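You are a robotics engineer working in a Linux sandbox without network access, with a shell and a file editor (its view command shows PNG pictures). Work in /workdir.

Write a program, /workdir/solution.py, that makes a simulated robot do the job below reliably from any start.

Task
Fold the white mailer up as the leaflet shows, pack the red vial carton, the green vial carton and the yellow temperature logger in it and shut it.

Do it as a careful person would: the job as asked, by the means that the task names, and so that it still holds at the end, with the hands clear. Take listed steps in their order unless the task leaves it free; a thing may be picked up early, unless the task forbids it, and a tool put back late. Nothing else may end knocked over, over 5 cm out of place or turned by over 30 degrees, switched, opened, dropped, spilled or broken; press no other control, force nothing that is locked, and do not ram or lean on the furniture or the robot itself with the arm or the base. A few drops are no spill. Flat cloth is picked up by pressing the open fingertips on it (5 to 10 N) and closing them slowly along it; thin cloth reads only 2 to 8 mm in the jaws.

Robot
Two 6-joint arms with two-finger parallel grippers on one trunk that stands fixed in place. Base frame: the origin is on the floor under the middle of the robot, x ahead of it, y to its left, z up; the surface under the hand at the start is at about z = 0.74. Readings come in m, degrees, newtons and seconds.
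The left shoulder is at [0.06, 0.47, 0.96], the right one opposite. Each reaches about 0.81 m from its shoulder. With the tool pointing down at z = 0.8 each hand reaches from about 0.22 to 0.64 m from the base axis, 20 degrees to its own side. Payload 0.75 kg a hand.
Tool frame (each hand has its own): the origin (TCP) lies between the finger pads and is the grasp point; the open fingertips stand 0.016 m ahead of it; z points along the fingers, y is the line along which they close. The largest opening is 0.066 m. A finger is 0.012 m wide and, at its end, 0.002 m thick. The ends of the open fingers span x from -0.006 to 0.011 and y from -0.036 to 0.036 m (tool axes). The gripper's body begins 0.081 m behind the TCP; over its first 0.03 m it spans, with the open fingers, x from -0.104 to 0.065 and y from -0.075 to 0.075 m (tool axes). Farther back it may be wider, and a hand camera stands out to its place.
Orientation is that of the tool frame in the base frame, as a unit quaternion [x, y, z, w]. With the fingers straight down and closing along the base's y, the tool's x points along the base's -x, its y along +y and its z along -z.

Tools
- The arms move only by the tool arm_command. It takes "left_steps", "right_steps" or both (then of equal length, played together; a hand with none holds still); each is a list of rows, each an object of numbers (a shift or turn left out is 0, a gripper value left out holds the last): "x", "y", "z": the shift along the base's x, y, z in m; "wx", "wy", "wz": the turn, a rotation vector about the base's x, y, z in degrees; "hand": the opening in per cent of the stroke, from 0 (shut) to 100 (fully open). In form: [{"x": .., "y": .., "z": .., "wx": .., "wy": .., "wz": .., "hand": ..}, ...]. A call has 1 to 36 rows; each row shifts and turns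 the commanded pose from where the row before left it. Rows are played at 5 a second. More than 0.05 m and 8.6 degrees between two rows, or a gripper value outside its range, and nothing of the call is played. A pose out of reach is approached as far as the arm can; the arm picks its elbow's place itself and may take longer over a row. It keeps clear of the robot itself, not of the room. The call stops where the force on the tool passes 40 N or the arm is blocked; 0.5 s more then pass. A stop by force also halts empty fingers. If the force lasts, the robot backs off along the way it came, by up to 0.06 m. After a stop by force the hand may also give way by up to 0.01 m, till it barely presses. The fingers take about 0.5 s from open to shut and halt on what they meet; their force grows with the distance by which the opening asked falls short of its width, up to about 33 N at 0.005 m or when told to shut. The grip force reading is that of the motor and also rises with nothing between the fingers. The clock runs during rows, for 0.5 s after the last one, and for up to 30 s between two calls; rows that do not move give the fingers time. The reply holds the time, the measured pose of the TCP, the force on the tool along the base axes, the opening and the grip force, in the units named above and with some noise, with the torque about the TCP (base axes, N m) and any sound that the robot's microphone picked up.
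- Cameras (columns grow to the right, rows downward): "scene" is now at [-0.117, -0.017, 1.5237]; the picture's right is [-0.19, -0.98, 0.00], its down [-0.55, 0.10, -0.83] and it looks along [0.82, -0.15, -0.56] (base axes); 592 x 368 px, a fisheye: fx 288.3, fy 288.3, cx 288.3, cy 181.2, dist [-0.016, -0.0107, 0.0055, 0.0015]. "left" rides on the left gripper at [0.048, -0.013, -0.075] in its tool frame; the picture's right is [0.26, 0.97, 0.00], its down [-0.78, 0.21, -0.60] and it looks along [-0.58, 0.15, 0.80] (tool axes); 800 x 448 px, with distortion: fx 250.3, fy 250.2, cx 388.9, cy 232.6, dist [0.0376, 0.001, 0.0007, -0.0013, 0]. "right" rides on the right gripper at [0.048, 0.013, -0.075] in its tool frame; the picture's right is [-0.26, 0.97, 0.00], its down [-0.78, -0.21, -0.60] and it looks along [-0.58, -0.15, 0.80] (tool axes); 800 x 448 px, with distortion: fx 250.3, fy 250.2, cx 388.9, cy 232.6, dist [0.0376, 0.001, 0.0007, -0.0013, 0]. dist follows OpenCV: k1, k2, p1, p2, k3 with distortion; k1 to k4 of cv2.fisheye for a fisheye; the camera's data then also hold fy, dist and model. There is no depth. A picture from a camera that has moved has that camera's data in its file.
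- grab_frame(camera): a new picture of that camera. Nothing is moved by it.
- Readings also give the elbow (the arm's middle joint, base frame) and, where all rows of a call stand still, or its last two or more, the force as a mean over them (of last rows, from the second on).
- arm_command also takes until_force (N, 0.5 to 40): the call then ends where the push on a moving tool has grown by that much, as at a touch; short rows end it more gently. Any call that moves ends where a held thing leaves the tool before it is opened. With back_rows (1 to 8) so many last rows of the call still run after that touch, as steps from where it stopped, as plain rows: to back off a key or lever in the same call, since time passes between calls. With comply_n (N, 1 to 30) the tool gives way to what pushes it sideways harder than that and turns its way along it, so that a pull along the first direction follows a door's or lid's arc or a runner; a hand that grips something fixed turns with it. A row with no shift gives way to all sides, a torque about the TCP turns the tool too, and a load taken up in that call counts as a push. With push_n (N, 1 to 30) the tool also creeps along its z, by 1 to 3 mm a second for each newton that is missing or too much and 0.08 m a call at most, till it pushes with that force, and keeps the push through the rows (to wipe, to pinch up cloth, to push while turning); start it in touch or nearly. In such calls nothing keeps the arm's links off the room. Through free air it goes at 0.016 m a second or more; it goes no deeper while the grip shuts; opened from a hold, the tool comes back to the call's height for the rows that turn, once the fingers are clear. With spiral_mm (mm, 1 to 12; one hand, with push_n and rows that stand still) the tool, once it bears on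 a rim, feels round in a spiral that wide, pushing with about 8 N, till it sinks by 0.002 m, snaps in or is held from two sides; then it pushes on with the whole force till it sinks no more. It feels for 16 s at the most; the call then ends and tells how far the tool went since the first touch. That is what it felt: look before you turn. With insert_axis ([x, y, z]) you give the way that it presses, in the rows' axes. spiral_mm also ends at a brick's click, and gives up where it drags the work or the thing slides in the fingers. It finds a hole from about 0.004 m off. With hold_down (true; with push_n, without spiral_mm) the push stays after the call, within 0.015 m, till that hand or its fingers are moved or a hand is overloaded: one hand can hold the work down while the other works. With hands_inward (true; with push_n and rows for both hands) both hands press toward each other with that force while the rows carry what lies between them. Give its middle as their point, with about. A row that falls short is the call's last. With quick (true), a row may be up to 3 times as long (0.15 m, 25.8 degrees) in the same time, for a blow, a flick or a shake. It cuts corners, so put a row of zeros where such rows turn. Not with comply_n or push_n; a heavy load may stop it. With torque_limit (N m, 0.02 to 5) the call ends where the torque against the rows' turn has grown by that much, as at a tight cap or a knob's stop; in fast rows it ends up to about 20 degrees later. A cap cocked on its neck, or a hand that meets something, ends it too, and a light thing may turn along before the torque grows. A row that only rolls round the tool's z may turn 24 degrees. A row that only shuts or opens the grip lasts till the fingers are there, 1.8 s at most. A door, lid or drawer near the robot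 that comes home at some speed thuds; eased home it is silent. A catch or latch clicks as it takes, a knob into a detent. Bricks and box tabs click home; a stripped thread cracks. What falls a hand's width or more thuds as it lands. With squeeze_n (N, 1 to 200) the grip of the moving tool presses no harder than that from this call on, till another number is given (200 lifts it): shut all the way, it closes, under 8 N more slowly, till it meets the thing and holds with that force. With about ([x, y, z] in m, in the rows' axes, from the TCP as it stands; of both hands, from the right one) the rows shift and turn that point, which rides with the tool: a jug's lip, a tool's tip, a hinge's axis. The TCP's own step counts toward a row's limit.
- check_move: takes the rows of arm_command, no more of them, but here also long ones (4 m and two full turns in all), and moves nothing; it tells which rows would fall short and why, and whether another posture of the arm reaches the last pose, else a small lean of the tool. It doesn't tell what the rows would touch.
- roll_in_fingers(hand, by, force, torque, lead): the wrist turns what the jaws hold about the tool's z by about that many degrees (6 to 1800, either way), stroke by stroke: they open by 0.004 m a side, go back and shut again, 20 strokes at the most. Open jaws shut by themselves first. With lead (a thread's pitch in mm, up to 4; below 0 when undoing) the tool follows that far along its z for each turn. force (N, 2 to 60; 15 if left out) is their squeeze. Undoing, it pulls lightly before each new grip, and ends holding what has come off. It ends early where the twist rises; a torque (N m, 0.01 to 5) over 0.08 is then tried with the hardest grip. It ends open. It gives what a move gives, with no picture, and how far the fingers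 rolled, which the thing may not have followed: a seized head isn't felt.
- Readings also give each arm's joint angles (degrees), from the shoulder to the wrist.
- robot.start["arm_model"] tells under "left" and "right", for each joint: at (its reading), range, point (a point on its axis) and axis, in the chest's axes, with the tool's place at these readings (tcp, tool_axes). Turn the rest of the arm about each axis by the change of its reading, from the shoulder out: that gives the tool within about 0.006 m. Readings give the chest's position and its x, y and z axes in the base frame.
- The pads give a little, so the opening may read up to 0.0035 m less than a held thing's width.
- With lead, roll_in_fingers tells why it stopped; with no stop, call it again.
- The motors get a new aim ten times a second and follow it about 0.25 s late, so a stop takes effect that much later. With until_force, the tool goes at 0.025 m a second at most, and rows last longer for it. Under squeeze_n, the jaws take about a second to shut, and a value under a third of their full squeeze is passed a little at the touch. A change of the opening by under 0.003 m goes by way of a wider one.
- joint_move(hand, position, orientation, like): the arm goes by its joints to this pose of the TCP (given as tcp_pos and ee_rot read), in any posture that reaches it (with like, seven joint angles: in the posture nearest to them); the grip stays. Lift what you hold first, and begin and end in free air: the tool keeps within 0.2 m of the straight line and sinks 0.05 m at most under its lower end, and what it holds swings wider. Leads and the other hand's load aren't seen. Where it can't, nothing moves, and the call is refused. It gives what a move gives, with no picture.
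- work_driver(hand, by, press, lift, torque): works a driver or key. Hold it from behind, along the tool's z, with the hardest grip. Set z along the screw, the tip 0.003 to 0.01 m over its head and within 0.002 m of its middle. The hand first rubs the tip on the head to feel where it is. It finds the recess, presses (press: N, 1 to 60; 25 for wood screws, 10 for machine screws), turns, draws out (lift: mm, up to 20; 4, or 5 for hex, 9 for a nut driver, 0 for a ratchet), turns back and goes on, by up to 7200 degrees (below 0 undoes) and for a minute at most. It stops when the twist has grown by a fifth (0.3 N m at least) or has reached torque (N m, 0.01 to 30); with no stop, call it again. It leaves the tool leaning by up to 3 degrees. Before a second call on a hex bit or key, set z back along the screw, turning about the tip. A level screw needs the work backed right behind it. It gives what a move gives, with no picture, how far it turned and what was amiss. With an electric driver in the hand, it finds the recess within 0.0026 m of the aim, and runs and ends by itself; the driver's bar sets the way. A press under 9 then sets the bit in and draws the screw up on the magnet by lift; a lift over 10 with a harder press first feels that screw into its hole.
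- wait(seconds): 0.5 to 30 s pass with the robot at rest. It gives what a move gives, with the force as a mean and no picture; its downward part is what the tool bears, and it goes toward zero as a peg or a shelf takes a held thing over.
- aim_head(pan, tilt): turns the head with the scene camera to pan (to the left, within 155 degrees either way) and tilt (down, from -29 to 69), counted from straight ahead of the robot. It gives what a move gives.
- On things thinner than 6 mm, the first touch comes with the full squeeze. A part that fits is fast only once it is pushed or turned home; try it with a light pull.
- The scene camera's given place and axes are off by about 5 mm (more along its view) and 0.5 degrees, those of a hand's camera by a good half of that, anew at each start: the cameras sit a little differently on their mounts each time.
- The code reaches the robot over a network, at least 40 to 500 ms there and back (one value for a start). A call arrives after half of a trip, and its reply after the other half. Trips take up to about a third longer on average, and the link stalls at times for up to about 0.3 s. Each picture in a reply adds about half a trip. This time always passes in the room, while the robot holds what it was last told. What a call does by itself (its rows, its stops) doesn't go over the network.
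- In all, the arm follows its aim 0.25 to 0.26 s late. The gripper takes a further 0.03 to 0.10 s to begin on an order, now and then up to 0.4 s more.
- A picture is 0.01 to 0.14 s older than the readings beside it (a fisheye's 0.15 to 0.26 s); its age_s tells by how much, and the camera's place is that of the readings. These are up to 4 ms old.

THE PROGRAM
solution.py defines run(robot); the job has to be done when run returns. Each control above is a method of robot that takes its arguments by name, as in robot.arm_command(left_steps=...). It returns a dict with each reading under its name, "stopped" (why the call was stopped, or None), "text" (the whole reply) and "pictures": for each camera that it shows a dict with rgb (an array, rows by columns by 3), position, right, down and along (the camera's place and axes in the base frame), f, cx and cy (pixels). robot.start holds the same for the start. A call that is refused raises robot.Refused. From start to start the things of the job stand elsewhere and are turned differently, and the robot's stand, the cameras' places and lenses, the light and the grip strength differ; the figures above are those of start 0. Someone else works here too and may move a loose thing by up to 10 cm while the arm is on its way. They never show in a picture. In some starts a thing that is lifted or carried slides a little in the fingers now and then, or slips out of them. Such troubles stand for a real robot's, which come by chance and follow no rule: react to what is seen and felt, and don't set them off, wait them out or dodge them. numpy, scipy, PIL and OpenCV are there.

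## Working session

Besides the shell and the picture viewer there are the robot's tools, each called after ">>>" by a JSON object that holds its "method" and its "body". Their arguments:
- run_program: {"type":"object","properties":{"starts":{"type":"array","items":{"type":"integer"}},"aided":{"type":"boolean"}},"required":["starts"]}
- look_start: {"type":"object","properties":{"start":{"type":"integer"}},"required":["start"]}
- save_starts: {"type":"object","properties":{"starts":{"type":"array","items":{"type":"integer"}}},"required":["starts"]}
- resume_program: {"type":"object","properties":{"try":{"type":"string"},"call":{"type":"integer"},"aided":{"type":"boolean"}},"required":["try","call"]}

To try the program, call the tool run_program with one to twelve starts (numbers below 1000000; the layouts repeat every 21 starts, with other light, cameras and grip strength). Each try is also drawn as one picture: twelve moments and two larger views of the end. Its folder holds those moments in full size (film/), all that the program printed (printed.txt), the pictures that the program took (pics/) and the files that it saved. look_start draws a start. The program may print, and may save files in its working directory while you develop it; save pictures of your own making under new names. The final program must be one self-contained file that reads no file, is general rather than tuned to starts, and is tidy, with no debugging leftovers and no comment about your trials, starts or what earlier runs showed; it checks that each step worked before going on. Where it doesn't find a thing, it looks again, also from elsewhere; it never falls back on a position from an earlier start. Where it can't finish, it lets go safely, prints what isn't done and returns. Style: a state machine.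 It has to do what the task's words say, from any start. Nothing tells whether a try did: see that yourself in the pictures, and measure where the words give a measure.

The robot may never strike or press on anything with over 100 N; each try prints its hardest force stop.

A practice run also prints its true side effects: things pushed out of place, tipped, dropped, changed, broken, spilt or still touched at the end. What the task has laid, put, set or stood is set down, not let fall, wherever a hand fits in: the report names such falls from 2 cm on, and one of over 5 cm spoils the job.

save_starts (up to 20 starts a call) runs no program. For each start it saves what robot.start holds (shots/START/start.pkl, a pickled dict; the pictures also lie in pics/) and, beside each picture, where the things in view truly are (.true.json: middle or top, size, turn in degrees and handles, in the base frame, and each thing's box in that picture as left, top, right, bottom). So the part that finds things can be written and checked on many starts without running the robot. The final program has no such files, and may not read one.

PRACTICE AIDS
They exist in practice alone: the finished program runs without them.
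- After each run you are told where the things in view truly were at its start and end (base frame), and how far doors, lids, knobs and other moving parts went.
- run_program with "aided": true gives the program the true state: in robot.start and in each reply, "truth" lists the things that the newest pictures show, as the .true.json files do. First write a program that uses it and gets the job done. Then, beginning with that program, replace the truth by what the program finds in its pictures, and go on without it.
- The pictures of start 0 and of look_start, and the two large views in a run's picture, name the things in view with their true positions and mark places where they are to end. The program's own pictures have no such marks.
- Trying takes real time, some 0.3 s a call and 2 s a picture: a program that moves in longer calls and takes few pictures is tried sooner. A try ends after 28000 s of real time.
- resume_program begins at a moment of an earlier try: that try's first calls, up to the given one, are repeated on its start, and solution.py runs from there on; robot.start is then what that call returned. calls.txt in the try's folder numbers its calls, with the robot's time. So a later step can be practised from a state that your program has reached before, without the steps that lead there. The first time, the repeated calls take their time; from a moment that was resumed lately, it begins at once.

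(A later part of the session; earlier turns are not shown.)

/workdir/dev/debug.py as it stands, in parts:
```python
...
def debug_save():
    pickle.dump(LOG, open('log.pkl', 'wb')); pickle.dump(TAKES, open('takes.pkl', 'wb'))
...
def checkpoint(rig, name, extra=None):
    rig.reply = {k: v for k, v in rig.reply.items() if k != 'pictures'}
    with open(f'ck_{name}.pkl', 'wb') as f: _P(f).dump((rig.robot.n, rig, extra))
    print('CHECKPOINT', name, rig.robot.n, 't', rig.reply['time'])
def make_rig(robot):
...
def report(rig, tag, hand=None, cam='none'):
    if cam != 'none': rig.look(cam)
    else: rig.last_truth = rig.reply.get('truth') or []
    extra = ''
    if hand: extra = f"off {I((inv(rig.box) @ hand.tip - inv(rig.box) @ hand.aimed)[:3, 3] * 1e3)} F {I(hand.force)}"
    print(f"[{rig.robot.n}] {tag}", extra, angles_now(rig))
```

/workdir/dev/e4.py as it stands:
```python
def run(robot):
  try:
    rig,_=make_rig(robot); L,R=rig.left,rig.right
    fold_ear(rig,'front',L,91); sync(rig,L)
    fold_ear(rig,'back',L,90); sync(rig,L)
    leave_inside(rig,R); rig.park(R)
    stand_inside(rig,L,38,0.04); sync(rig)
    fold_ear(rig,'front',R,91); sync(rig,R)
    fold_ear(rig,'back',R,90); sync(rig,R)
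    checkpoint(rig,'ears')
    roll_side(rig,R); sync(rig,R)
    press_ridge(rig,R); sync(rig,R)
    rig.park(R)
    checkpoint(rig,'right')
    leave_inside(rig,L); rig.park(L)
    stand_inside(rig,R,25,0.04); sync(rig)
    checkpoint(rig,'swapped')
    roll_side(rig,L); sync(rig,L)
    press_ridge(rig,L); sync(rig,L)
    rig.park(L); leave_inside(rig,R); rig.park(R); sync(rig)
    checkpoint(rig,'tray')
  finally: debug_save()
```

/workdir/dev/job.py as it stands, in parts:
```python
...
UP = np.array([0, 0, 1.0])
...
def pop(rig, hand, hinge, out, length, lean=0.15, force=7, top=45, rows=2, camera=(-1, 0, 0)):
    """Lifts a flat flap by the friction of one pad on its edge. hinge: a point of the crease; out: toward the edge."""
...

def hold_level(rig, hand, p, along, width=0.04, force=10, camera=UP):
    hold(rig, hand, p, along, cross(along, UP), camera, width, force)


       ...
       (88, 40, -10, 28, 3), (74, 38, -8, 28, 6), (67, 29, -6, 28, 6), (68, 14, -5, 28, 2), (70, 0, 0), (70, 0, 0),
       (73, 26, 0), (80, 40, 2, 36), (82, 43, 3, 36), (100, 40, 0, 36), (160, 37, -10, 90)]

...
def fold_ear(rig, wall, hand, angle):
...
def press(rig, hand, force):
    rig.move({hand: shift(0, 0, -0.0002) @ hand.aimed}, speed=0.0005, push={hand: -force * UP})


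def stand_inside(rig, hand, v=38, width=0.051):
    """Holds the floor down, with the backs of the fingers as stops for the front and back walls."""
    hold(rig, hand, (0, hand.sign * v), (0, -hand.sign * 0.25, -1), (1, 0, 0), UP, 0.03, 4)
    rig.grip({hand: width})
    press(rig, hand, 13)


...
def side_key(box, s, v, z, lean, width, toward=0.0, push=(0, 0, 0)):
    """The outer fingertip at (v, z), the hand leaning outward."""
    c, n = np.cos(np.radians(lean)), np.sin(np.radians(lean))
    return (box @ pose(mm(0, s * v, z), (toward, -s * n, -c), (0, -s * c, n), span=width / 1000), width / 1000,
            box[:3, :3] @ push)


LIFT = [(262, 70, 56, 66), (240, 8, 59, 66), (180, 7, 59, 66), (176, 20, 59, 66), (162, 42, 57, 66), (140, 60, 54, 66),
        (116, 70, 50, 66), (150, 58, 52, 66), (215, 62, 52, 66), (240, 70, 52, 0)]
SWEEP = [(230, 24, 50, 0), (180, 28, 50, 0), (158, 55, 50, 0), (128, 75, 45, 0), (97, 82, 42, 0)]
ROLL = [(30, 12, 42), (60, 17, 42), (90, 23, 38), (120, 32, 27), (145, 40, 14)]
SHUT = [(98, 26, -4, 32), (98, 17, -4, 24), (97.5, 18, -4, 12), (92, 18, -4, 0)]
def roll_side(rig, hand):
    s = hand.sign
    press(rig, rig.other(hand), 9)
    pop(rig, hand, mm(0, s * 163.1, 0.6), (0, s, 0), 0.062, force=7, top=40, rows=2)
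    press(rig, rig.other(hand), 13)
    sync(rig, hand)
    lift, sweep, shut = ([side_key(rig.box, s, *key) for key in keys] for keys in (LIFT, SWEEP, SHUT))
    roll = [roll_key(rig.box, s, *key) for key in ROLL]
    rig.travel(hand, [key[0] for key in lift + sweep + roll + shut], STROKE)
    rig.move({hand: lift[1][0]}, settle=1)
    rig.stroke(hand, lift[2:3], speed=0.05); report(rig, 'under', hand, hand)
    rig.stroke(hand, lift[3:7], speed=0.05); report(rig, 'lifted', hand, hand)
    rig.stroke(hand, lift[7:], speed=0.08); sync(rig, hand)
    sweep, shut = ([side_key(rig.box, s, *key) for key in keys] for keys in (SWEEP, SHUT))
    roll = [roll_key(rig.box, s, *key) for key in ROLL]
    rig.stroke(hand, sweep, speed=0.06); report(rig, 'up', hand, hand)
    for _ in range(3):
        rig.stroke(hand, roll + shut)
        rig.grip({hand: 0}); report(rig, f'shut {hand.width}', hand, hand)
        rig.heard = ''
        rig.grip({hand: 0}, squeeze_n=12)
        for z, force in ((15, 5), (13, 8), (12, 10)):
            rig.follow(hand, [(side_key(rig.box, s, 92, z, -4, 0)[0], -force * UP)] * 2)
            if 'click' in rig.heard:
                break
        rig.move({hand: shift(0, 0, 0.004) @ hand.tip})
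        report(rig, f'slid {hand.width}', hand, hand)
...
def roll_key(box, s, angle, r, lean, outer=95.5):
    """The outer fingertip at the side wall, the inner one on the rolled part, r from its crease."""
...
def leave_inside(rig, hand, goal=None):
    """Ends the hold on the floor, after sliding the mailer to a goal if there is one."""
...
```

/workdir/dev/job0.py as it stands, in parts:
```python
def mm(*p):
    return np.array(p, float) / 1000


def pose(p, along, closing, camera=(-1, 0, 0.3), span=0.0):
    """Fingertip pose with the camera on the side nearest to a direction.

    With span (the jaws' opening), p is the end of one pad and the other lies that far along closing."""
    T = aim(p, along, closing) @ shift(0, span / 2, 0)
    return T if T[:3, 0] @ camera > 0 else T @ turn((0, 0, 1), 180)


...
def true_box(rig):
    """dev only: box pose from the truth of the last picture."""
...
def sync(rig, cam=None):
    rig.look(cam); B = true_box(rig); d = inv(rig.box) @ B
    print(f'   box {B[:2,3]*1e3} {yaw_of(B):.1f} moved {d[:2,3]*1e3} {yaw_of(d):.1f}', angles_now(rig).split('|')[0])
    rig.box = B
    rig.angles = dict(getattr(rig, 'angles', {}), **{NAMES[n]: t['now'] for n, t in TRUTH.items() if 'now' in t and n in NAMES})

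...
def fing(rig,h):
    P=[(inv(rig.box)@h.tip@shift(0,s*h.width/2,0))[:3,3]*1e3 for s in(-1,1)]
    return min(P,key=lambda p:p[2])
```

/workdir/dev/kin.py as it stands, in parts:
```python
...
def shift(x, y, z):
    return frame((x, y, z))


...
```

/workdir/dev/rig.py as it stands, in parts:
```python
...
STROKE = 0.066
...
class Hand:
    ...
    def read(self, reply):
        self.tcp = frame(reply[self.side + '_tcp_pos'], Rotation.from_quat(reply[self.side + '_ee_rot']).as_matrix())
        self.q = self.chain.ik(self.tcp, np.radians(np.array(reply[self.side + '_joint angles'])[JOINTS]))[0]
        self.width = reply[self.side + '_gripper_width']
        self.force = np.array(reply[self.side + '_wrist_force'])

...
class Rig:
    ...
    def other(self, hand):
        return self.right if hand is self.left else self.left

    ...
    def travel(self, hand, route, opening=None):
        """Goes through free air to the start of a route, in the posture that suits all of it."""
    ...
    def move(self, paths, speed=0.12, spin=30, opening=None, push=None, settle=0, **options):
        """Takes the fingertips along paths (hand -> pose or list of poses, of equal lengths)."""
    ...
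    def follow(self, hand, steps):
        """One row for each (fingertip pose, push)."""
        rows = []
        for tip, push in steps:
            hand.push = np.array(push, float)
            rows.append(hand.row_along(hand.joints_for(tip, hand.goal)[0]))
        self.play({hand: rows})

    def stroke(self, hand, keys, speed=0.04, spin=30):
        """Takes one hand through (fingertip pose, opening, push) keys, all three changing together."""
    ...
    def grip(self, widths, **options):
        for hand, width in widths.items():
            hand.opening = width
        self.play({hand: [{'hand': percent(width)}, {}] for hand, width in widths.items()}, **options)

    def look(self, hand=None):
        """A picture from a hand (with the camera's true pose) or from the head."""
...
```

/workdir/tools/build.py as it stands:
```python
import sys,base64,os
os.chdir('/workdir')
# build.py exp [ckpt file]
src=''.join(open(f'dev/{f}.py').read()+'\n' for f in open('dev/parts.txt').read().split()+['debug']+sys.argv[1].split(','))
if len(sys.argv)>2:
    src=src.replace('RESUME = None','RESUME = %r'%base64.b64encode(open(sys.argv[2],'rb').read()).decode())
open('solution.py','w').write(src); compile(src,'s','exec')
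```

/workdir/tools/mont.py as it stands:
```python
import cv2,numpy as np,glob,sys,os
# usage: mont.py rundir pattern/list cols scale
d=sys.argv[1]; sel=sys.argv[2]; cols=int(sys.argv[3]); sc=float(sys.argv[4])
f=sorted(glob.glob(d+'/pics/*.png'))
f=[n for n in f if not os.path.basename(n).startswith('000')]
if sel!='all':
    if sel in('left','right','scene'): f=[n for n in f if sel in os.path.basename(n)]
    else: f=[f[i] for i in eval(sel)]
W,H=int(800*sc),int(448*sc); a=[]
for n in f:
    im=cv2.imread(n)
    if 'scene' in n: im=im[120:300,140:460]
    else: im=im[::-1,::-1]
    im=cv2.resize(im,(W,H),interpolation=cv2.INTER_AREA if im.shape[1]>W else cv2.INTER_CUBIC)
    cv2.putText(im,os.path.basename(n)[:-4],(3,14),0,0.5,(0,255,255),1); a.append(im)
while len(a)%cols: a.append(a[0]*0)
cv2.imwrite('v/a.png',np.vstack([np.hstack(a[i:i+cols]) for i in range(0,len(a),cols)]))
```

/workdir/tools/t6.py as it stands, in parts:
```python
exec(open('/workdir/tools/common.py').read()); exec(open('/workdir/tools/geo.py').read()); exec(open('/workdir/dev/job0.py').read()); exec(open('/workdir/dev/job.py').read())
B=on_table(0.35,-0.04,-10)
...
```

```bash
cd /workdir
cat > dev/e5.py <<'EOF'
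def pop2(rig, hand, hinge, out, length, lean=0.15, force=7, top=45, rows=3, lift=2, camera=(-1, 0, 0)):
    box, out = rig.box, np.array(out, float)

    def at(degrees, r):
        a = np.radians(degrees)
        return box @ pose(hinge + r * (np.cos(a) * out + np.sin(a) * UP), -lean * out - UP, UP - out, camera, STROKE)

    def load(degrees):
        a = np.radians(degrees)
        ray, tangent = np.cos(a) * out + np.sin(a) * UP, np.cos(a) * UP - np.sin(a) * out
        return box[:3, :3] @ (lift * min(1, degrees / 10) * tangent - force * ray)

    above = shift(0, 0, 0.09) @ at(0, length + 0.02)
    rig.travel(hand, [above, at(0, length), at(top, length)], STROKE)
    down = -1.5 * UP
    rig.move({hand: shift(0, 0, 0.012) @ at(0, length + 0.008)})
    rig.move({hand: at(0, length + 0.006)}, speed=0.04, settle=2)
    rig.follow(hand, [(at(0, length + 0.002), down), (at(0, length - 0.001), down),
                      (at(0, length - 0.001), load(0) / 2 + down), (at(0, length - 0.001), load(0))])
    report(rig,'loaded',hand,None)
    steps = [(at(t * top, length - 0.001 - t * 0.002), load(t * top)*(1-t/2)) for t in np.arange(1, rows + 1) / rows]
    rig.follow(hand, steps + [(steps[-1][0], (0, 0, 0))])
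    report(rig, 'top', hand, hand)
    rig.move({hand: at(25, length + 0.015)}, speed=0.07)
def run(robot):
  try:
    rig,_=make_rig(robot); L,R=rig.left,rig.right
    hand=R; s=-1
    pop2(rig,R,mm(0,s*93.2,0.6),(0,s,0),0.131); sync(rig,R)
    checkpoint(rig,'popped')
    sweep, shut = ([side_key(rig.box, s, *key) for key in keys] for keys in ([(262,70,50,0)]+SWEEP, SHUT))
    roll = [roll_key(rig.box, s, *key) for key in ROLL]
    rig.travel(hand, [key[0] for key in sweep + roll + shut], 0)
    rig.stroke(hand, sweep[1:], speed=0.06); report(rig, 'up', hand, hand)
    for k in roll+shut:
        rig.stroke(hand,[k]); report(rig, f'{hand.width}', hand, hand)
    rig.grip({hand: 0}, squeeze_n=12)
    for z, force in ((15, 5), (13, 8), (12, 10)):
        rig.follow(hand, [(side_key(rig.box, s, 92, z, -4, 0)[0], -force * UP)] * 2); report(rig, f'{hand.width}', hand, hand)
  finally: debug_save()
EOF
python3 tools/build.py job0,job,e5 runs/066_start0/ck_ears.pkl
```

```text
(no output)
```

>>> {"method": "resume_program", "body": {"try": "066_start0", "call": 298, "aided": true}}

```text
start 0: the program ran to its end; ended at 438 s after 43 calls; force stops 0; side effects: mailer is still touched; mailer right front ear is still touched; mailer right back ear is still touched; mailer left dust is still touched; picture: runs/067_start0/film.png
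truly, at the start (base frame, m): white mailer middle [0.323, -0.028, 0.741], turned -106.0 degrees; red vial carton middle [0.319, 0.277, 0.756], turned -115.0 degrees; white mailer inside top [0.327, -0.029, 0.743], turned -106.0 degrees; green vial carton middle [0.436, 0.258, 0.756], turned -93.0 degrees; yellow temperature logger middle [0.35, -0.436, 0.749], turned -130.0 degrees; white mailer left wall top middle [0.367, 0.126, 0.741], turned to 0.0 degrees (shut 90.0, open 0.0); white mailer left outer wall middle [0.358, 0.092, 0.741], turned to -0.0 degrees (shut 90.0, open 0.0); white mailer left front ear middle [0.274, 0.105, 0.741], turned to -0.0 degrees (shut 90.0, open 0.0); white mailer left inner wall middle [0.377, 0.159, 0.741], turned to 0.0 degrees (shut 90.0, open 0.0); white mailer right back ear middle [0.372, -0.16, 0.741], turned to 0.0 degrees (shut 90.0, open 0.0); white mailer right outer wall middle [0.288, -0.148, 0.741], turned to -0.0 degrees (shut 90.0, open 0.0); white mailer right wall top middle [0.278, -0.181, 0.741], turned to 0.0 degrees (shut 90.0, open 0.0); white mailer left back ear middle [0.435, 0.058, 0.741], turned to 0.0 degrees (shut 90.0, open 0.0); white mailer right inner wall middle [0.269, -0.214, 0.741], turned to 0.0 degrees (shut 90.0, open 0.0); white mailer back wall middle [0.405, -0.051, 0.741], turned to -0.0 degrees (shut 90.0, open 0.0); white mailer front wall middle [0.241, -0.004, 0.741], turned to 0.0 degrees (shut 90.0, open 0.0)
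truly, at the end (base frame, m): white mailer middle [0.381, -0.035, 0.741], turned -91.0 degrees; red vial carton middle [0.532, 0.365, 0.756], turned -179.0 degrees; white mailer inside top [0.385, -0.035, 0.743], turned -91.0 degrees; green vial carton middle [0.531, 0.296, 0.756], turned -179.0 degrees; yellow temperature logger middle [0.35, -0.436, 0.749], turned -130.0 degrees; white mailer right back ear middle [0.409, -0.125, 0.771], turned to 89.8 degrees (shut 90.0, open 0.0); white mailer right front ear middle [0.351, -0.125, 0.771], turned to 89.7 degrees (shut 90.0, open 0.0); white mailer right outer wall middle [0.38, -0.16, 0.744], turned to 4.5 degrees (shut 90.0, open 0.0); white mailer left back ear middle [0.411, 0.055, 0.771], turned to 88.9 degrees (shut 90.0, open 0.0); white mailer right wall top middle [0.379, -0.195, 0.747], turned to 5.2 degrees (shut 90.0, open 0.0); white mailer front wall middle [0.328, -0.035, 0.773], turned to 92.5 degrees (shut 90.0, open 0.0); white mailer back wall middle [0.434, -0.036, 0.773], turned to 92.0 degrees (shut 90.0, open 0.0); white mailer left outer wall middle [0.382, 0.09, 0.742], turned to 0.1 degrees (shut 90.0, open 0.0); white mailer right inner wall middle [0.379, -0.228, 0.755], turned to 3.9 degrees (shut 90.0, open 0.0); white mailer left wall top middle [0.382, 0.125, 0.742], turned to 0.5 degrees (shut 90.0, open 0.0); white mailer right lid wing middle [0.471, -0.141, 0.839], turned to 1.1 degrees (shut 90.0, open 0.0)
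truly, parts that move: white mailer left wall top turns from 90 (shut) to 0 (open) degrees: 0 at the start, 0 to 0.6 on the way, 0.5 at the end; white mailer left outer wall turns from 90 (shut) to 0 (open) degrees: -0 at the start, -0 to 0.2 on the way, 0.1 at the end; white mailer left front ear turns from 90 (shut) to 0 (open) degrees: -0 at the start, -38 to 172 on the way, 85.5 at the end; white mailer left inner wall turns from 90 (shut) to 0 (open) degrees: 0 at the start, 0 to 0 on the way, -0 at the end; white mailer right back ear turns from 90 (shut) to 0 (open) degrees: 0 at the start, 0 to 90.9 on the way, 89.8 at the end; white mailer right outer wall turns from 90 (shut) to 0 (open) degrees: -0 at the start, -0 to 4.5 on the way, 4.5 at the end; white mailer right wall top turns from 90 (shut) to 0 (open) degrees: 0 at the start, -0.2 to 5.2 on the way, 5.2 at the end; white mailer left back ear turns from 90 (shut) to 0 (open) degrees: 0 at the start, -37.8 to 172 on the way, 88.9 at the end
[307] loaded off -1,-1,-2 F -10,-20,7 Lfront ear=86 Lback ear=89 front=92 back=89 Rback ear=91 Rfront ear=91 | box 381 -35 0 0 t0
[309] top off -2,-1,-3 F 0,-1,-8 Rinner=4 Rwall top=5 Router=4 | box 381 -35 0 -1 t0
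   box [380.7 -35. ] -0.6 moved [0.7 2.9] -0.2  
CHECKPOINT popped 311 t 411.7
[316] up off 0,-1,-1 F -6,-5,2  | box 381 -35 0 -1 t0
[318] 0.0112 off 1,-1,-2 F -7,-6,4  | box 381 -35 0 -1 t0
[320] 0.0256 off -0,-1,-2 F -7,-6,6  | box 381 -35 0 -1 t0
[322] 0.0379 off -0,-1,-1 F -7,-6,4  | box 381 -35 0 -1 t0
[324] 0.042 off -1,-1,-2 F -8,-7,2  | box 381 -35 0 -1 t0
[326] 0.0343 off -2,-1,-2 F -8,-8,2  | box 381 -35 0 -1 t0
[328] 0.0343 off -1,-1,-2 F -7,-10,3  | box 381 -35 0 -1 t0
[330] 0.0236 off 0,-2,-2 F 2,3,4  | box 381 -35 0 -1 t0
[332] 0.0112 off 0,-1,-6 F 8,12,-5  | box 381 -35 0 -1 t0
[334] 0.0027 off -0,-1,-6 F 9,11,-1  | box 381 -35 0 -1 t0
[337] 0.0028 off -0,-2,-4 F -3,-3,10  | box 381 -35 0 -1 t0
[339] 0.0032 off -1,-2,-4 F -5,-5,14 back=91 | box 381 -35 0 -1 t0
[341] 0.0031 off -1,-2,-4 F 4,5,17  | box 381 -35 0 -1 t0
```

```bash
cd /workdir && python3 tools/mont.py runs/067_start0 "[-14,-13]" 2 0.9
```

```text
(no output)
```

View /workdir/v/a.png

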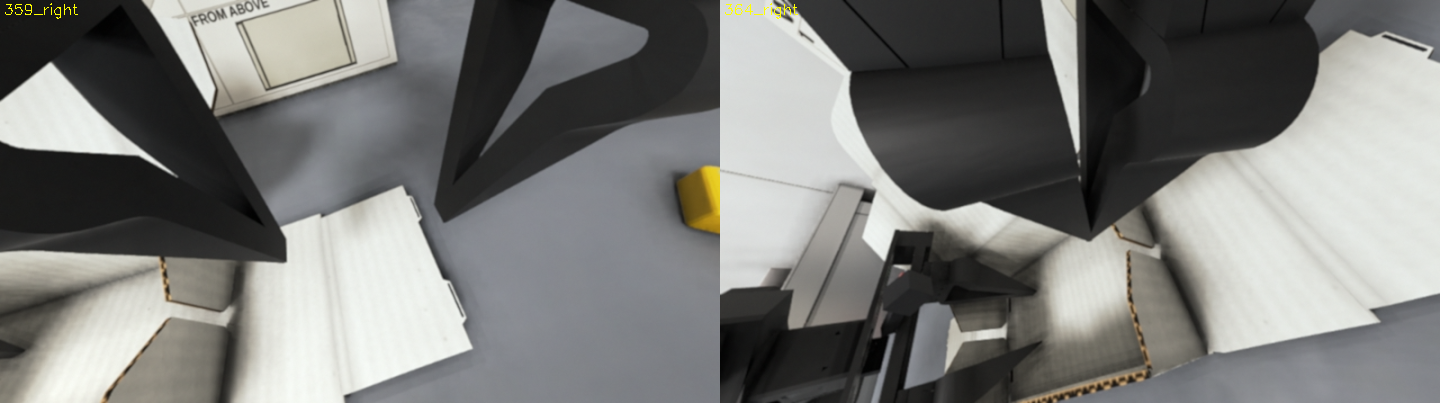

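```bash
cd /workdir && python3 - <<'EOF'
p='dev/e5.py'; s=open(p).read()
s=s[:s.index('def run')]+'''def run(robot):
  try:
    rig,_=make_rig(robot); L,R=rig.left,rig.right
    hand=R; s=-1
    lift,sweep, shut = ([side_key(rig.box, s, *key) for key in keys] for keys in (LIFT,SWEEP, SHUT))
    roll = [roll_key(rig.box, s, *key) for key in ROLL]
    rig.travel(hand, [key[0] for key in lift+sweep + roll + shut], STROKE)
    rig.move({hand: lift[1][0]}, settle=1)
    rig.stroke(hand, lift[2:3], speed=0.05); report(rig, 'under', hand, hand)
    rig.stroke(hand, lift[3:7], speed=0.05); report(rig, 'lifted', hand, hand)
    rig.stroke(hand, lift[7:], speed=0.08); sync(rig, hand)
    rig.stroke(hand, sweep, speed=0.06); report(rig, 'up', hand, hand)
    checkpoint(rig,'up')
    for k in roll+shut:
        rig.stroke(hand,[k]); report(rig, f'{hand.width}', hand, hand)
    rig.grip({hand: 0}, squeeze_n=12)
    for z, force in ((15, 5), (13, 8), (12, 10)):
        rig.follow(hand, [(side_key(rig.box, s, 92, z, -4, 0)[0], -force * UP)] * 2); report(rig, f'{hand.width}', hand, hand)
  finally: debug_save()
'''
open(p,'w').write(s)
EOF
python3 tools/build.py job0,job,e5 runs/067_start0/ck_popped.pkl
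```

```text
(no output)
```

>>> {"method": "resume_program", "body": {"try": "067_start0", "call": 311, "aided": true}}

```text
start 0: the program crashed; ended at 435 s after 19 calls; force stops 1, the hardest at 40 N; side effects: mailer right side is still touched; mailer right inner is still touched; picture: runs/068_start0/film.png
truly, at the start (base frame, m): white mailer middle [0.323, -0.028, 0.741], turned -106.0 degrees; red vial carton middle [0.319, 0.277, 0.756], turned -115.0 degrees; white mailer inside top [0.327, -0.029, 0.743], turned -106.0 degrees; green vial carton middle [0.436, 0.258, 0.756], turned -93.0 degrees; yellow temperature logger middle [0.35, -0.436, 0.749], turned -130.0 degrees; white mailer left wall top middle [0.367, 0.126, 0.741], turned to 0.0 degrees (shut 90.0, open 0.0); white mailer left outer wall middle [0.358, 0.092, 0.741], turned to -0.0 degrees (shut 90.0, open 0.0); white mailer left front ear middle [0.274, 0.105, 0.741], turned to -0.0 degrees (shut 90.0, open 0.0); white mailer left inner wall middle [0.377, 0.159, 0.741], turned to 0.0 degrees (shut 90.0, open 0.0); white mailer right back ear middle [0.372, -0.16, 0.741], turned to 0.0 degrees (shut 90.0, open 0.0); white mailer right outer wall middle [0.288, -0.148, 0.741], turned to -0.0 degrees (shut 90.0, open 0.0); white mailer right wall top middle [0.278, -0.181, 0.741], turned to 0.0 degrees (shut 90.0, open 0.0); white mailer left back ear middle [0.435, 0.058, 0.741], turned to 0.0 degrees (shut 90.0, open 0.0); white mailer right inner wall middle [0.269, -0.214, 0.741], turned to 0.0 degrees (shut 90.0, open 0.0); white mailer back wall middle [0.405, -0.051, 0.741], turned to -0.0 degrees (shut 90.0, open 0.0); white mailer front wall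 middle [0.241, -0.004, 0.741], turned to 0.0 degrees (shut 90.0, open 0.0)
truly, at the end (base frame, m): white mailer middle [0.383, -0.032, 0.741], turned -90.0 degrees; white mailer inside top [0.387, -0.032, 0.743], turned -90.0 degrees; green vial carton middle [0.531, 0.296, 0.756], turned -179.0 degrees; yellow temperature logger middle [0.35, -0.436, 0.749], turned -130.0 degrees; white mailer right wall top middle [0.384, -0.124, 0.806], turned to 69.8 degrees (shut 90.0, open 0.0); white mailer right inner wall middle [0.384, -0.09, 0.805], turned to 24.2 degrees (shut 90.0, open 0.0); white mailer right outer wall middle [0.384, -0.126, 0.773], turned to 88.6 degrees (shut 90.0, open 0.0); white mailer left front ear middle [0.354, 0.059, 0.77], turned to 85.5 degrees (shut 90.0, open 0.0); white mailer left back ear middle [0.414, 0.058, 0.772], turned to 88.9 degrees (shut 90.0, open 0.0); white mailer front wall middle [0.331, -0.033, 0.773], turned to 92.5 degrees (shut 90.0, open 0.0); white mailer back wall middle [0.438, -0.032, 0.773], turned to 88.3 degrees (shut 90.0, open 0.0); white mailer left outer wall middle [0.383, 0.093, 0.742], turned to 0.5 degrees (shut 90.0, open 0.0); white mailer right lid wing middle [0.478, -0.137, 0.841], turned to 1.1 degrees (shut 90.0, open 0.0); white mailer left wall top middle [0.383, 0.128, 0.742], turned to 0.4 degrees (shut 90.0, open 0.0); white mailer lid middle [0.478, -0.032, 0.84], turned to -45.3 degrees (shut 90.0, open 0.0); white mailer left inner wall middle [0.383, 0.162, 0.743], turned to -0.1 degrees (shut 90.0, open 0.0)
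truly, parts that move: white mailer left wall top turns from 90 (shut) to 0 (open) degrees: 0 at the start, 0 to 0.5 on the way, 0.4 at the end; white mailer left outer wall turns from 90 (shut) to 0 (open) degrees: -0 at the start, -0 to 0.7 on the way, 0.5 at the end; white mailer left front ear turns from 90 (shut) to 0 (open) degrees: -0 at the start, -0 to 85.5 on the way, 85.5 at the end; white mailer left inner wall turns from 90 (shut) to 0 (open) degrees: 0 at the start, -0.1 to 0 on the way, -0.1 at the end; white mailer right back ear turns from 90 (shut) to 0 (open) degrees: 0 at the start, 0 to 90.9 on the way, 90.7 at the end; white mailer right outer wall turns from 90 (shut) to 0 (open) degrees: -0 at the start, -0 to 90.4 on the way, 88.6 at the end; white mailer right wall top turns from 90 (shut) to 0 (open) degrees: 0 at the start, -0.2 to 69.8 on the way, 69.8 at the end; white mailer left back ear turns from 90 (shut) to 0 (open) degrees: 0 at the start, 0 to 88.9 on the way, 88.9 at the end
[315] under off 0,-1,-2 F -6,-4,6 Rinner=5 Rwall top=7 Lfront ear=86 Lback ear=89 Router=7 front=92 back=89 Rback ear=90 Rfront ear=91 lid=-45 | box 381 -35 0 -1 t0
[317] lifted off 1,-1,-2 F -1,-2,-6 Rwall top=9 Router=74 | box 381 -35 0 -1 t0
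   box [380.7 -35.1] -0.6 moved [-0.  -0.1] 0.0 Lwing=8 Router=34 
[321] up off 0,-2,-4 F -5,-6,-0 Rinner=7 Router=88 | box 381 -35 0 -1 t0
CHECKPOINT up 321 t 427.7
[323] 0.0109 off 1,-2,-2 F -8,-8,6 Rwall top=20 Rinner=13 Router=90 | box 381 -35 0 -1 t0
[325] 0.0261 off 2,-2,-2 F -9,-11,7 Rwall top=39 Rinner=17 | box 381 -35 0 -1 t0
[327] 0.0388 off 2,-2,-1 F -10,-12,8 Rwall top=65 | box 381 -35 0 0 t0
[329] 0.0414 off 5,-2,10 F -12,-20,22 Rwall top=69 Rinner=23 | box 382 -35 0 0 t0
<330> stopped in row 2 (right hand): the force on the tool passed its limit at 40 N (the readings are from after the stop); the commanded pose is now the measured one
Traceback (most recent call last):
  File "solution.py", line 1346, in run
    rig.stroke(hand,[k]); report(rig, f'{hand.width}', hand, hand)
    ~~~~~~~~~~^^^^^^^^^^
  File "solution.py", line 711, in stroke
    self.play({hand: rows})
    ~~~~~~~~~^^^^^^^^^^^^^^
  File "solution.py", line 645, in play
    raise Trouble(f'the arm was stopped ({why})')
<run_path>.Trouble: the arm was stopped (stopped in row 2 (right hand): the force on the tool passed its limit at 40 N (the readings are from after the stop); the commanded pose is now the measured one)
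```

```bash
cd /workdir
python3 - <<'EOF'
p='/workdir/dev/job.py'; s=open(p).read()
e=open('/workdir/dev/e5.py').read()
pop2=e[:e.index('def run')].replace("    report(rig,'loaded',hand,None)\n","")
s=s.replace("def hold_level(",pop2+"\n\ndef hold_level(")
s=s.replace('''    press(rig, rig.other(hand), 9)
    pop(rig, hand, mm(0, s * 163.1, 0.6), (0, s, 0), 0.062, force=7, top=40, rows=2)
    press(rig, rig.other(hand), 13)
''','''    pop2(rig, hand, mm(0, s * 93.2, 0.6), (0, s, 0), 0.131)
''')
s=s.replace('''    rig.grip({hand: width})
    press(rig, hand, 13)''','''    if square:
        rig.grip({hand: square}); report(rig, 'square', hand, hand)
    rig.grip({hand: width})
    press(rig, hand, 13)''').replace("v=38, width=0.051):","v=38, width=0.051, square=0):")
s=s.replace('''    for _ in range(3):
        rig.stroke(hand, roll + shut)
''','''    for _ in range(2):
        rig.stroke(hand, roll[:-1]); report(rig, 'over', hand, hand)
        rig.stroke(hand, roll[-1:] + shut[:2]); report(rig, 'down', hand, hand)
        rig.stroke(hand, shut[2:])
''')
s=s.replace("(80, 40, 2, 36), (82, 43, 3, 36), (100, 40, 0, 36)","(80, 40, 2, 25), (82, 43, 4, 25), (100, 40, 0, 25)")
open(p,'w').write(s)
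p='/workdir/dev/e4.py'; s=open(p).read()
a=s.index("    fold_ear(rig,'front',L"); b=s.index("    roll_side(rig,R)")
s=s[:a]+"    leave_inside(rig,L); sync(rig,L); stand_inside(rig,L,38,0.04,0.052); sync(rig,R)\n    checkpoint(rig,'square')\n"+s[b:]
open(p,'w').write(s)
EOF
python3 tools/build.py job0,job,e4 runs/066_start0/ck_ears.pkl
```

```text
(no output)
```

>>> {"method": "resume_program", "body": {"try": "066_start0", "call": 298, "aided": true}}

```text
start 0: the program ran to its end; ended at 560 s after 142 calls; force stops 0; side effects: none; picture: runs/069_start0/film.png
truly, at the start (base frame, m): white mailer middle [0.323, -0.028, 0.741], turned -106.0 degrees; red vial carton middle [0.319, 0.277, 0.756], turned -115.0 degrees; white mailer inside top [0.327, -0.029, 0.743], turned -106.0 degrees; green vial carton middle [0.436, 0.258, 0.756], turned -93.0 degrees; yellow temperature logger middle [0.35, -0.436, 0.749], turned -130.0 degrees; white mailer left wall top middle [0.367, 0.126, 0.741], turned to 0.0 degrees (shut 90.0, open 0.0); white mailer left outer wall middle [0.358, 0.092, 0.741], turned to -0.0 degrees (shut 90.0, open 0.0); white mailer left front ear middle [0.274, 0.105, 0.741], turned to -0.0 degrees (shut 90.0, open 0.0); white mailer left inner wall middle [0.377, 0.159, 0.741], turned to 0.0 degrees (shut 90.0, open 0.0); white mailer right back ear middle [0.372, -0.16, 0.741], turned to 0.0 degrees (shut 90.0, open 0.0); white mailer right outer wall middle [0.288, -0.148, 0.741], turned to -0.0 degrees (shut 90.0, open 0.0); white mailer right wall top middle [0.278, -0.181, 0.741], turned to 0.0 degrees (shut 90.0, open 0.0); white mailer left back ear middle [0.435, 0.058, 0.741], turned to 0.0 degrees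 (shut 90.0, open 0.0); white mailer right inner wall middle [0.269, -0.214, 0.741], turned to 0.0 degrees (shut 90.0, open 0.0); white mailer back wall middle [0.405, -0.051, 0.741], turned to -0.0 degrees (shut 90.0, open 0.0); white mailer front wall middle [0.241, -0.004, 0.741], turned to 0.0 degrees (shut 90.0, open 0.0)
truly, at the end (base frame, m): white mailer middle [0.381, -0.038, 0.741], turned -90.0 degrees; red vial carton middle [0.532, 0.365, 0.756], turned -179.0 degrees; white mailer inside top [0.385, -0.038, 0.743], turned -90.0 degrees; green vial carton middle [0.531, 0.296, 0.756], turned -179.0 degrees; yellow temperature logger middle [0.35, -0.436, 0.749], turned -130.0 degrees; white mailer right lid wing middle [0.477, -0.143, 0.84], turned to 1.0 degrees (shut 90.0, open 0.0); white mailer tuck flap middle [0.537, -0.038, 0.893], turned to -1.0 degrees (shut 90.0, open 0.0); white mailer left lid wing middle [0.475, 0.067, 0.842], turned to 8.4 degrees (shut 90.0, open 0.0); white mailer right inner wall middle [0.381, -0.232, 0.742], turned to -0.0 degrees (shut 90.0, open 0.0); white mailer right back ear middle [0.413, -0.128, 0.773], turned to 89.3 degrees (shut 90.0, open 0.0); white mailer lid middle [0.477, -0.038, 0.84], turned to -45.2 degrees (shut 90.0, open 0.0); white mailer right wall top middle [0.381, -0.198, 0.742], turned to 0.1 degrees (shut 90.0, open 0.0); white mailer right outer wall middle [0.381, -0.163, 0.742], turned to 0.3 degrees (shut 90.0, open 0.0); white mailer right front ear middle [0.352, -0.127, 0.771], turned to 90.8 degrees (shut 90.0, open 0.0); spare grid tray middle [0.548, 0.68, 0.914], turned -90.0 degrees; leaflet middle [0.715, -0.106, 0.873], turned -88.0 degrees
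truly, parts that move: white mailer left wall top turns from 90 (shut) to 0 (open) degrees: 0 at the start, -0.2 to 98.8 on the way, 81.3 at the end; white mailer left outer wall turns from 90 (shut) to 0 (open) degrees: -0 at the start, -0 to 90.4 on the way, 89.6 at the end; white mailer left front ear turns from 90 (shut) to 0 (open) degrees: -0 at the start, -0 to 90.1 on the way, 89.5 at the end; white mailer left inner wall turns from 90 (shut) to 0 (open) degrees: 0 at the start, -0.5 to 109.3 on the way, 98 at the end; white mailer right back ear turns from 90 (shut) to 0 (open) degrees: 0 at the start, 0 to 94.2 on the way, 89.3 at the end; white mailer right outer wall turns from 90 (shut) to 0 (open) degrees: -0 at the start, -0 to 0.8 on the way, 0.3 at the end; white mailer right wall top turns from 90 (shut) to 0 (open) degrees: 0 at the start, -0.7 to 0.6 on the way, 0.1 at the end; white mailer left back ear turns from 90 (shut) to 0 (open) degrees: 0 at the start, 0 to 90 on the way, 89.6 at the end
   box [380.  -38.1] -0.2 moved [ 0.1 -0.2] 0.2 Lwing=8 Lback ear=88 Rback ear=91 Lfront ear=86 lid=-45 Rfront ear=91 back=89 front=92 
[309] square off 2,2,-1 F -6,9,2  | box 380 -38 0 0 t0
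   box [379.7 -38.1] -0.1 moved [-0.3  0. ] 0.1  
CHECKPOINT square 312 t 411.2
[321] top off -2,0,-4 F -1,-1,-7  | box 380 -35 0 0 t0
   box [380.1 -35.1] -0.4 moved [0.4 3. ] -0.2  
[327] under off -0,-1,-3 F -6,-4,6 front=91 | box 380 -35 0 0 t0
[329] lifted off -1,-1,-3 F 0,-1,-7  | box 380 -35 0 0 t0
   box [380.1 -35.2] -0.4 moved [ 0.  -0.1] -0.0  
[333] up off -1,-1,-4 F -4,-4,-1  | box 380 -35 0 0 t0
[335] over off -2,-0,-3 F -7,-6,3  | box 380 -35 0 0 t0
[337] down off -1,-0,-2 F 1,2,4  | box 380 -35 0 0 t0
[340] shut 0.0022 off -1,1,-6 F 8,11,-2 Rback ear=94 Rfront ear=93 | box 380 -35 0 0 t0
[346] slid 0.0025 off -1,-2,-3 F 10,8,1 Rback ear=92 Rfront ear=91 | box 380 -36 0 0 t0
[350] over off -1,-0,-2 F -8,-7,3  | box 380 -36 0 0 t0
[352] down off -2,-2,-3 F -1,-1,4  | box 380 -36 0 0 t0
[355] shut 0.0025 off -1,0,-7 F 8,10,-1 Rback ear=93 Rfront ear=92 front=92 | box 380 -36 1 0 t0
[361] slid 0.0028 off -0,-2,-4 F 9,9,1 Rback ear=88 Rfront ear=88 | box 380 -36 0 0 t0
   box [380.2 -35.8] -0.4 moved [ 0.1 -0.6] -0.0 Rfront ear=90 
[372] ridge off -4,-7,-12 F 7,6,22  | box 380 -36 0 0 t0
   box [380.2 -35.8] -0.5 moved [0. 0.] -0.1  
CHECKPOINT right 376 t 484.6
   box [381.8 -35.9] -0.2 moved [ 1.6 -0.1] 0.2  
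CHECKPOINT swapped 388 t 499.0
[397] top off -2,0,-6 F 0,0,-6 Lwall top=3 Louter=5 | box 381 -38 0 0 t0
   box [381. -38.] -0.1 moved [-0.7 -2.1] 0.1  
[403] under off 0,-0,-1 F -7,4,6 Louter=8 | box 381 -38 0 0 t0
[405] lifted off -0,2,-6 F 0,1,-9 Linner=2 Lwall top=7 front=91 Louter=64 Lfront ear=88 | box 381 -38 0 0 t0
   box [381.  -38.1] -0.0 moved [-0.  -0.1] 0.1 Lwall top=5 
[409] up off 0,1,-3 F -7,7,4 Lwall top=8 Louter=82 | box 381 -38 0 0 t0
[411] over off -0,-2,1 F -7,8,5 Lwall top=99 Louter=90 Linner=10 Lfront ear=90 | box 381 -38 0 0 t0
[413] down off 2,-6,10 F 0,-3,15 Linner=62 | box 381 -38 0 0 t0
[416] shut 0.0084 off 2,-6,9 F 8,-14,3 Linner=109 Lwall top=71 back=87 | box 381 -38 0 0 t0
<418> heard: click, click
[420] slid 0.0091 off -0,-0,-4 F -2,5,-7 Linner=100 Lwall top=80 | box 381 -38 0 0 t0
   box [381.1 -38.1] 0.0 moved [ 0.1 -0.1] 0.0  
[430] ridge off -3,2,-2 F -7,9,28 Linner=98 | box 381 -38 0 0 t0
   box [381.1 -38.1] 0.0 moved [-0. -0.] -0.0  
   box [381.  -38.2] 0.0 moved [-0.1 -0. ] -0.0  
CHECKPOINT tray 440 t 559.3
```

```bash
cd /workdir
cat > dev/e5.py <<'EOF'
def trial(rig, hand, force, down, rows, lean, top=9):
    s=hand.sign; hinge,out,length=mm(0,s*93.2,0.6),np.array((0,s,0.)),0.131
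    box=rig.box
    def at(degrees, r):
        a = np.radians(degrees)
        return box @ pose(hinge + r * (np.cos(a) * out + np.sin(a) * UP), -lean * out - UP, UP - out, (-1,0,0), STROKE)
    def load(degrees):
        a = np.radians(degrees)
        ray, tangent = np.cos(a) * out + np.sin(a) * UP, np.cos(a) * UP - np.sin(a) * out
        return box[:3, :3] @ (2 * min(1, degrees / 10) * tangent - force * ray)
    dn=-down*UP
    rig.move({hand: shift(0, 0, 0.012) @ at(0, length + 0.008)})
    rig.move({hand: at(0, length + 0.006)}, speed=0.04, settle=2)
    rig.follow(hand, [(at(0, length + 0.004), dn), (at(0, length - 0.001), dn),
                      (at(0, length - 0.001), load(0) / 2 + dn), (at(0, length - 0.001), load(0)+dn/2)])
    a=f'{(force,down,rows,lean)} loaded {fing(rig,hand)} F {hand.force}'
    rig.follow(hand, [(at(t * top, length - 0.001), load(t * top)) for t in np.arange(1, rows + 1) / rows])
    a+=f' top {fing(rig,hand)} F {hand.force}'
    rig.look(hand); T={t['name'].replace('white mailer ',''):t for t in rig.last_truth}
    print(a,[T.get(hand.side+' '+n,{}).get('now') for n in ('outer wall','wall top','inner wall')])
    rig.move({hand: at(7, length + 0.015)}, speed=0.07)
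    rig.look(hand); rig.box=true_box(rig)
def run(robot):
  try:
    rig,_=make_rig(robot); L,R=rig.left,rig.right
    rig.travel(R,[rig.box@pose(mm(0,-240,60),(0,.15,-1),(0,1,1),(-1,0,0),STROKE)],STROKE)
    for p in ((7,1.5,1,.15),(11,1.5,1,.15),(11,4,1,.15),(7,4,3,.15),(11,4,3,.15),(11,4,2,.03),(11,4,2,.3),(15,4,2,.15),(7,4,1,.3),(7,4,1,.03)):
        trial(rig,R,*p)
  finally: debug_save()
EOF
python3 tools/build.py job0,job,e5 runs/069_start0/ck_square.pkl
```

```text
(no output)
```

>>> {"method": "resume_program", "body": {"try": "069_start0", "call": 312, "aided": true}}

```text
start 0: the program crashed; ended at 467 s after 60 calls; force stops 1, the hardest at 40 N; side effects: mailer is still touched; mailer right roll is still touched; mailer right inner is still touched; picture: runs/070_start0/film.png
truly, at the start (base frame, m): white mailer middle [0.323, -0.028, 0.741], turned -106.0 degrees; red vial carton middle [0.319, 0.277, 0.756], turned -115.0 degrees; white mailer inside top [0.327, -0.029, 0.743], turned -106.0 degrees; green vial carton middle [0.436, 0.258, 0.756], turned -93.0 degrees; yellow temperature logger middle [0.35, -0.436, 0.749], turned -130.0 degrees; white mailer left wall top middle [0.367, 0.126, 0.741], turned to 0.0 degrees (shut 90.0, open 0.0); white mailer left outer wall middle [0.358, 0.092, 0.741], turned to -0.0 degrees (shut 90.0, open 0.0); white mailer left front ear middle [0.274, 0.105, 0.741], turned to -0.0 degrees (shut 90.0, open 0.0); white mailer left inner wall middle [0.377, 0.159, 0.741], turned to 0.0 degrees (shut 90.0, open 0.0); white mailer right back ear middle [0.372, -0.16, 0.741], turned to 0.0 degrees (shut 90.0, open 0.0); white mailer right outer wall middle [0.288, -0.148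, 0.741], turned to -0.0 degrees (shut 90.0, open 0.0); white mailer right wall top middle [0.278, -0.181, 0.741], turned to 0.0 degrees (shut 90.0, open 0.0); white mailer left back ear middle [0.435, 0.058, 0.741], turned to 0.0 degrees (shut 90.0, open 0.0); white mailer right inner wall middle [0.269, -0.214, 0.741], turned to 0.0 degrees (shut 90.0, open 0.0); white mailer back wall middle [0.405, -0.051, 0.741], turned to -0.0 degrees (shut 90.0, open 0.0); white mailer front wall middle [0.241, -0.004, 0.741], turned to 0.0 degrees (shut 90.0, open 0.0)
truly, at the end (base frame, m): white mailer middle [0.387, -0.022, 0.741], turned -90.0 degrees; white mailer inside top [0.391, -0.022, 0.743], turned -90.0 degrees; green vial carton middle [0.531, 0.296, 0.756], turned -179.0 degrees; yellow temperature logger middle [0.35, -0.436, 0.749], turned -130.0 degrees; white mailer right inner wall middle [0.387, -0.215, 0.747], turned to -20.1 degrees (shut 90.0, open 0.0); white mailer right wall top middle [0.387, -0.181, 0.751], turned to 2.8 degrees (shut 90.0, open 0.0); white mailer left front ear middle [0.358, 0.07, 0.771], turned to 85.5 degrees (shut 90.0, open 0.0); white mailer left back ear middle [0.419, 0.069, 0.773], turned to 88.2 degrees (shut 90.0, open 0.0); white mailer right outer wall middle [0.387, -0.146, 0.746], turned to 8.3 degrees (shut 90.0, open 0.0); white mailer front wall middle [0.334, -0.022, 0.773], turned to 91.0 degrees (shut 90.0, open 0.0); white mailer back wall middle [0.443, -0.022, 0.773], turned to 86.3 degrees (shut 90.0, open 0.0); white mailer left outer wall middle [0.387, 0.103, 0.742], turned to 0.7 degrees (shut 90.0, open 0.0); white mailer right back ear middle [0.419, -0.111, 0.773], turned to 90.3 degrees (shut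 90.0, open 0.0); white mailer right front ear middle [0.357, -0.111, 0.771], turned to 90.7 degrees (shut 90.0, open 0.0); white mailer left wall top middle [0.387, 0.138, 0.742], turned to 0.1 degrees (shut 90.0, open 0.0); white mailer lid middle [0.485, -0.022, 0.839], turned to -45.1 degrees (shut 90.0, open 0.0)
truly, parts that move: white mailer left wall top turns from 90 (shut) to 0 (open) degrees: 0 at the start, 0 to 0.5 on the way, 0.1 at the end; white mailer left outer wall turns from 90 (shut) to 0 (open) degrees: -0 at the start, -0 to 1 on the way, 0.7 at the end; white mailer left front ear turns from 90 (shut) to 0 (open) degrees: -0 at the start, -0 to 85.5 on the way, 85.5 at the end; white mailer left inner wall turns from 90 (shut) to 0 (open) degrees: 0 at the start, -0.1 to 0 on the way, -0.1 at the end; white mailer right back ear turns from 90 (shut) to 0 (open) degrees: 0 at the start, 0 to 90.6 on the way, 90.3 at the end; white mailer right outer wall turns from 90 (shut) to 0 (open) degrees: -0 at the start, -0 to 44.1 on the way, 8.3 at the end; white mailer right wall top turns from 90 (shut) to 0 (open) degrees: 0 at the start, -14.4 to 9.9 on the way, 2.8 at the end; white mailer left back ear turns from 90 (shut) to 0 (open) degrees: 0 at the start, 0 to 88.9 on the way, 88.2 at the end
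(7, 1.5, 1, 0.15) loaded [  -1.7 -225.    -1.4] F [ -5.7 -17.3   3.9] top [  -1.4 -219.8   20.4] F [ -1.2 -14.7  -4.2] [-0.0, 9.9, 11.0]
(11, 1.5, 1, 0.15) loaded [  -1.9 -221.7   -0.9] F [ -7.  -25.8   5.9] top [  -1.6 -213.7   19.7] F [ -2.3 -15.1  -2.8] [31.0, -14.1, -27.6]
(11, 4, 1, 0.15) loaded [  -1.2 -223.4   -1.3] F [ -3.7 -25.4  13.5] top [  -0.6 -211.2   23.5] F [ -4.9 -14.4   0.1] [36.5, -7.9, -40.2]
(7, 4, 3, 0.15) loaded [  -0.9 -226.2   -1.2] F [ -6.3 -19.9  11.2] top [   0.6 -215.7   22.2] F [ -1.6 -11.5  -2.5] [31.6, -4.9, -37.3]
(11, 4, 3, 0.15) loaded [  -1.1 -225.1   -1.2] F [ -6.3 -27.3   7.7] top [   0.7 -210.6   26.4] F [ -4.6 -16.2   1.3] [38.1, -8.1, -41.9]
(11, 4, 2, 0.03) loaded [  -0.6 -226.6   -0.6] F [ -6.1 -28.9  15.1] top [   1.  -220.7   19.9] F [ -5.4 -25.5   1. ] [23.9, 4.3, -33.9]
(11, 4, 2, 0.3) loaded [  -2.5 -221.    -0.5] F [ -9.8 -24.9   8.6] top [  -1.9 -205.3   24.4] F [-0.4 -5.4 -7.2] [44.1, -11.6, -49.0]
<372> stopped in row 4 (left hand): the force on the tool passed its limit at 40 N (the readings are from after the stop); the commanded pose is now the measured one
Traceback (most recent call last):
  File "solution.py", line 1362, in run
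    trial(rig,R,*p)
    ~~~~~^^^^^^^^^^
  File "solution.py", line 1348, in trial
    rig.follow(hand, [(at(0, length + 0.004), dn), (at(0, length - 0.001), dn),
    ~~~~~~~~~~^^^^^^^^^^^^^^^^^^^^^^^^^^^^^^^^^^^^^^^^^^^^^^^^^^^^^^^^^^^^^^^^^
  File "solution.py", line 692, in follow
    self.play({hand: rows})
    ~~~~~~~~~^^^^^^^^^^^^^^
  File "solution.py", line 645, in play
    raise Trouble(f'the arm was stopped ({why})')
<run_path>.Trouble: the arm was stopped (stopped in row 4 (left hand): the force on the tool passed its limit at 40 N (the readings are from after the stop); the commanded pose is now the measured one)
```

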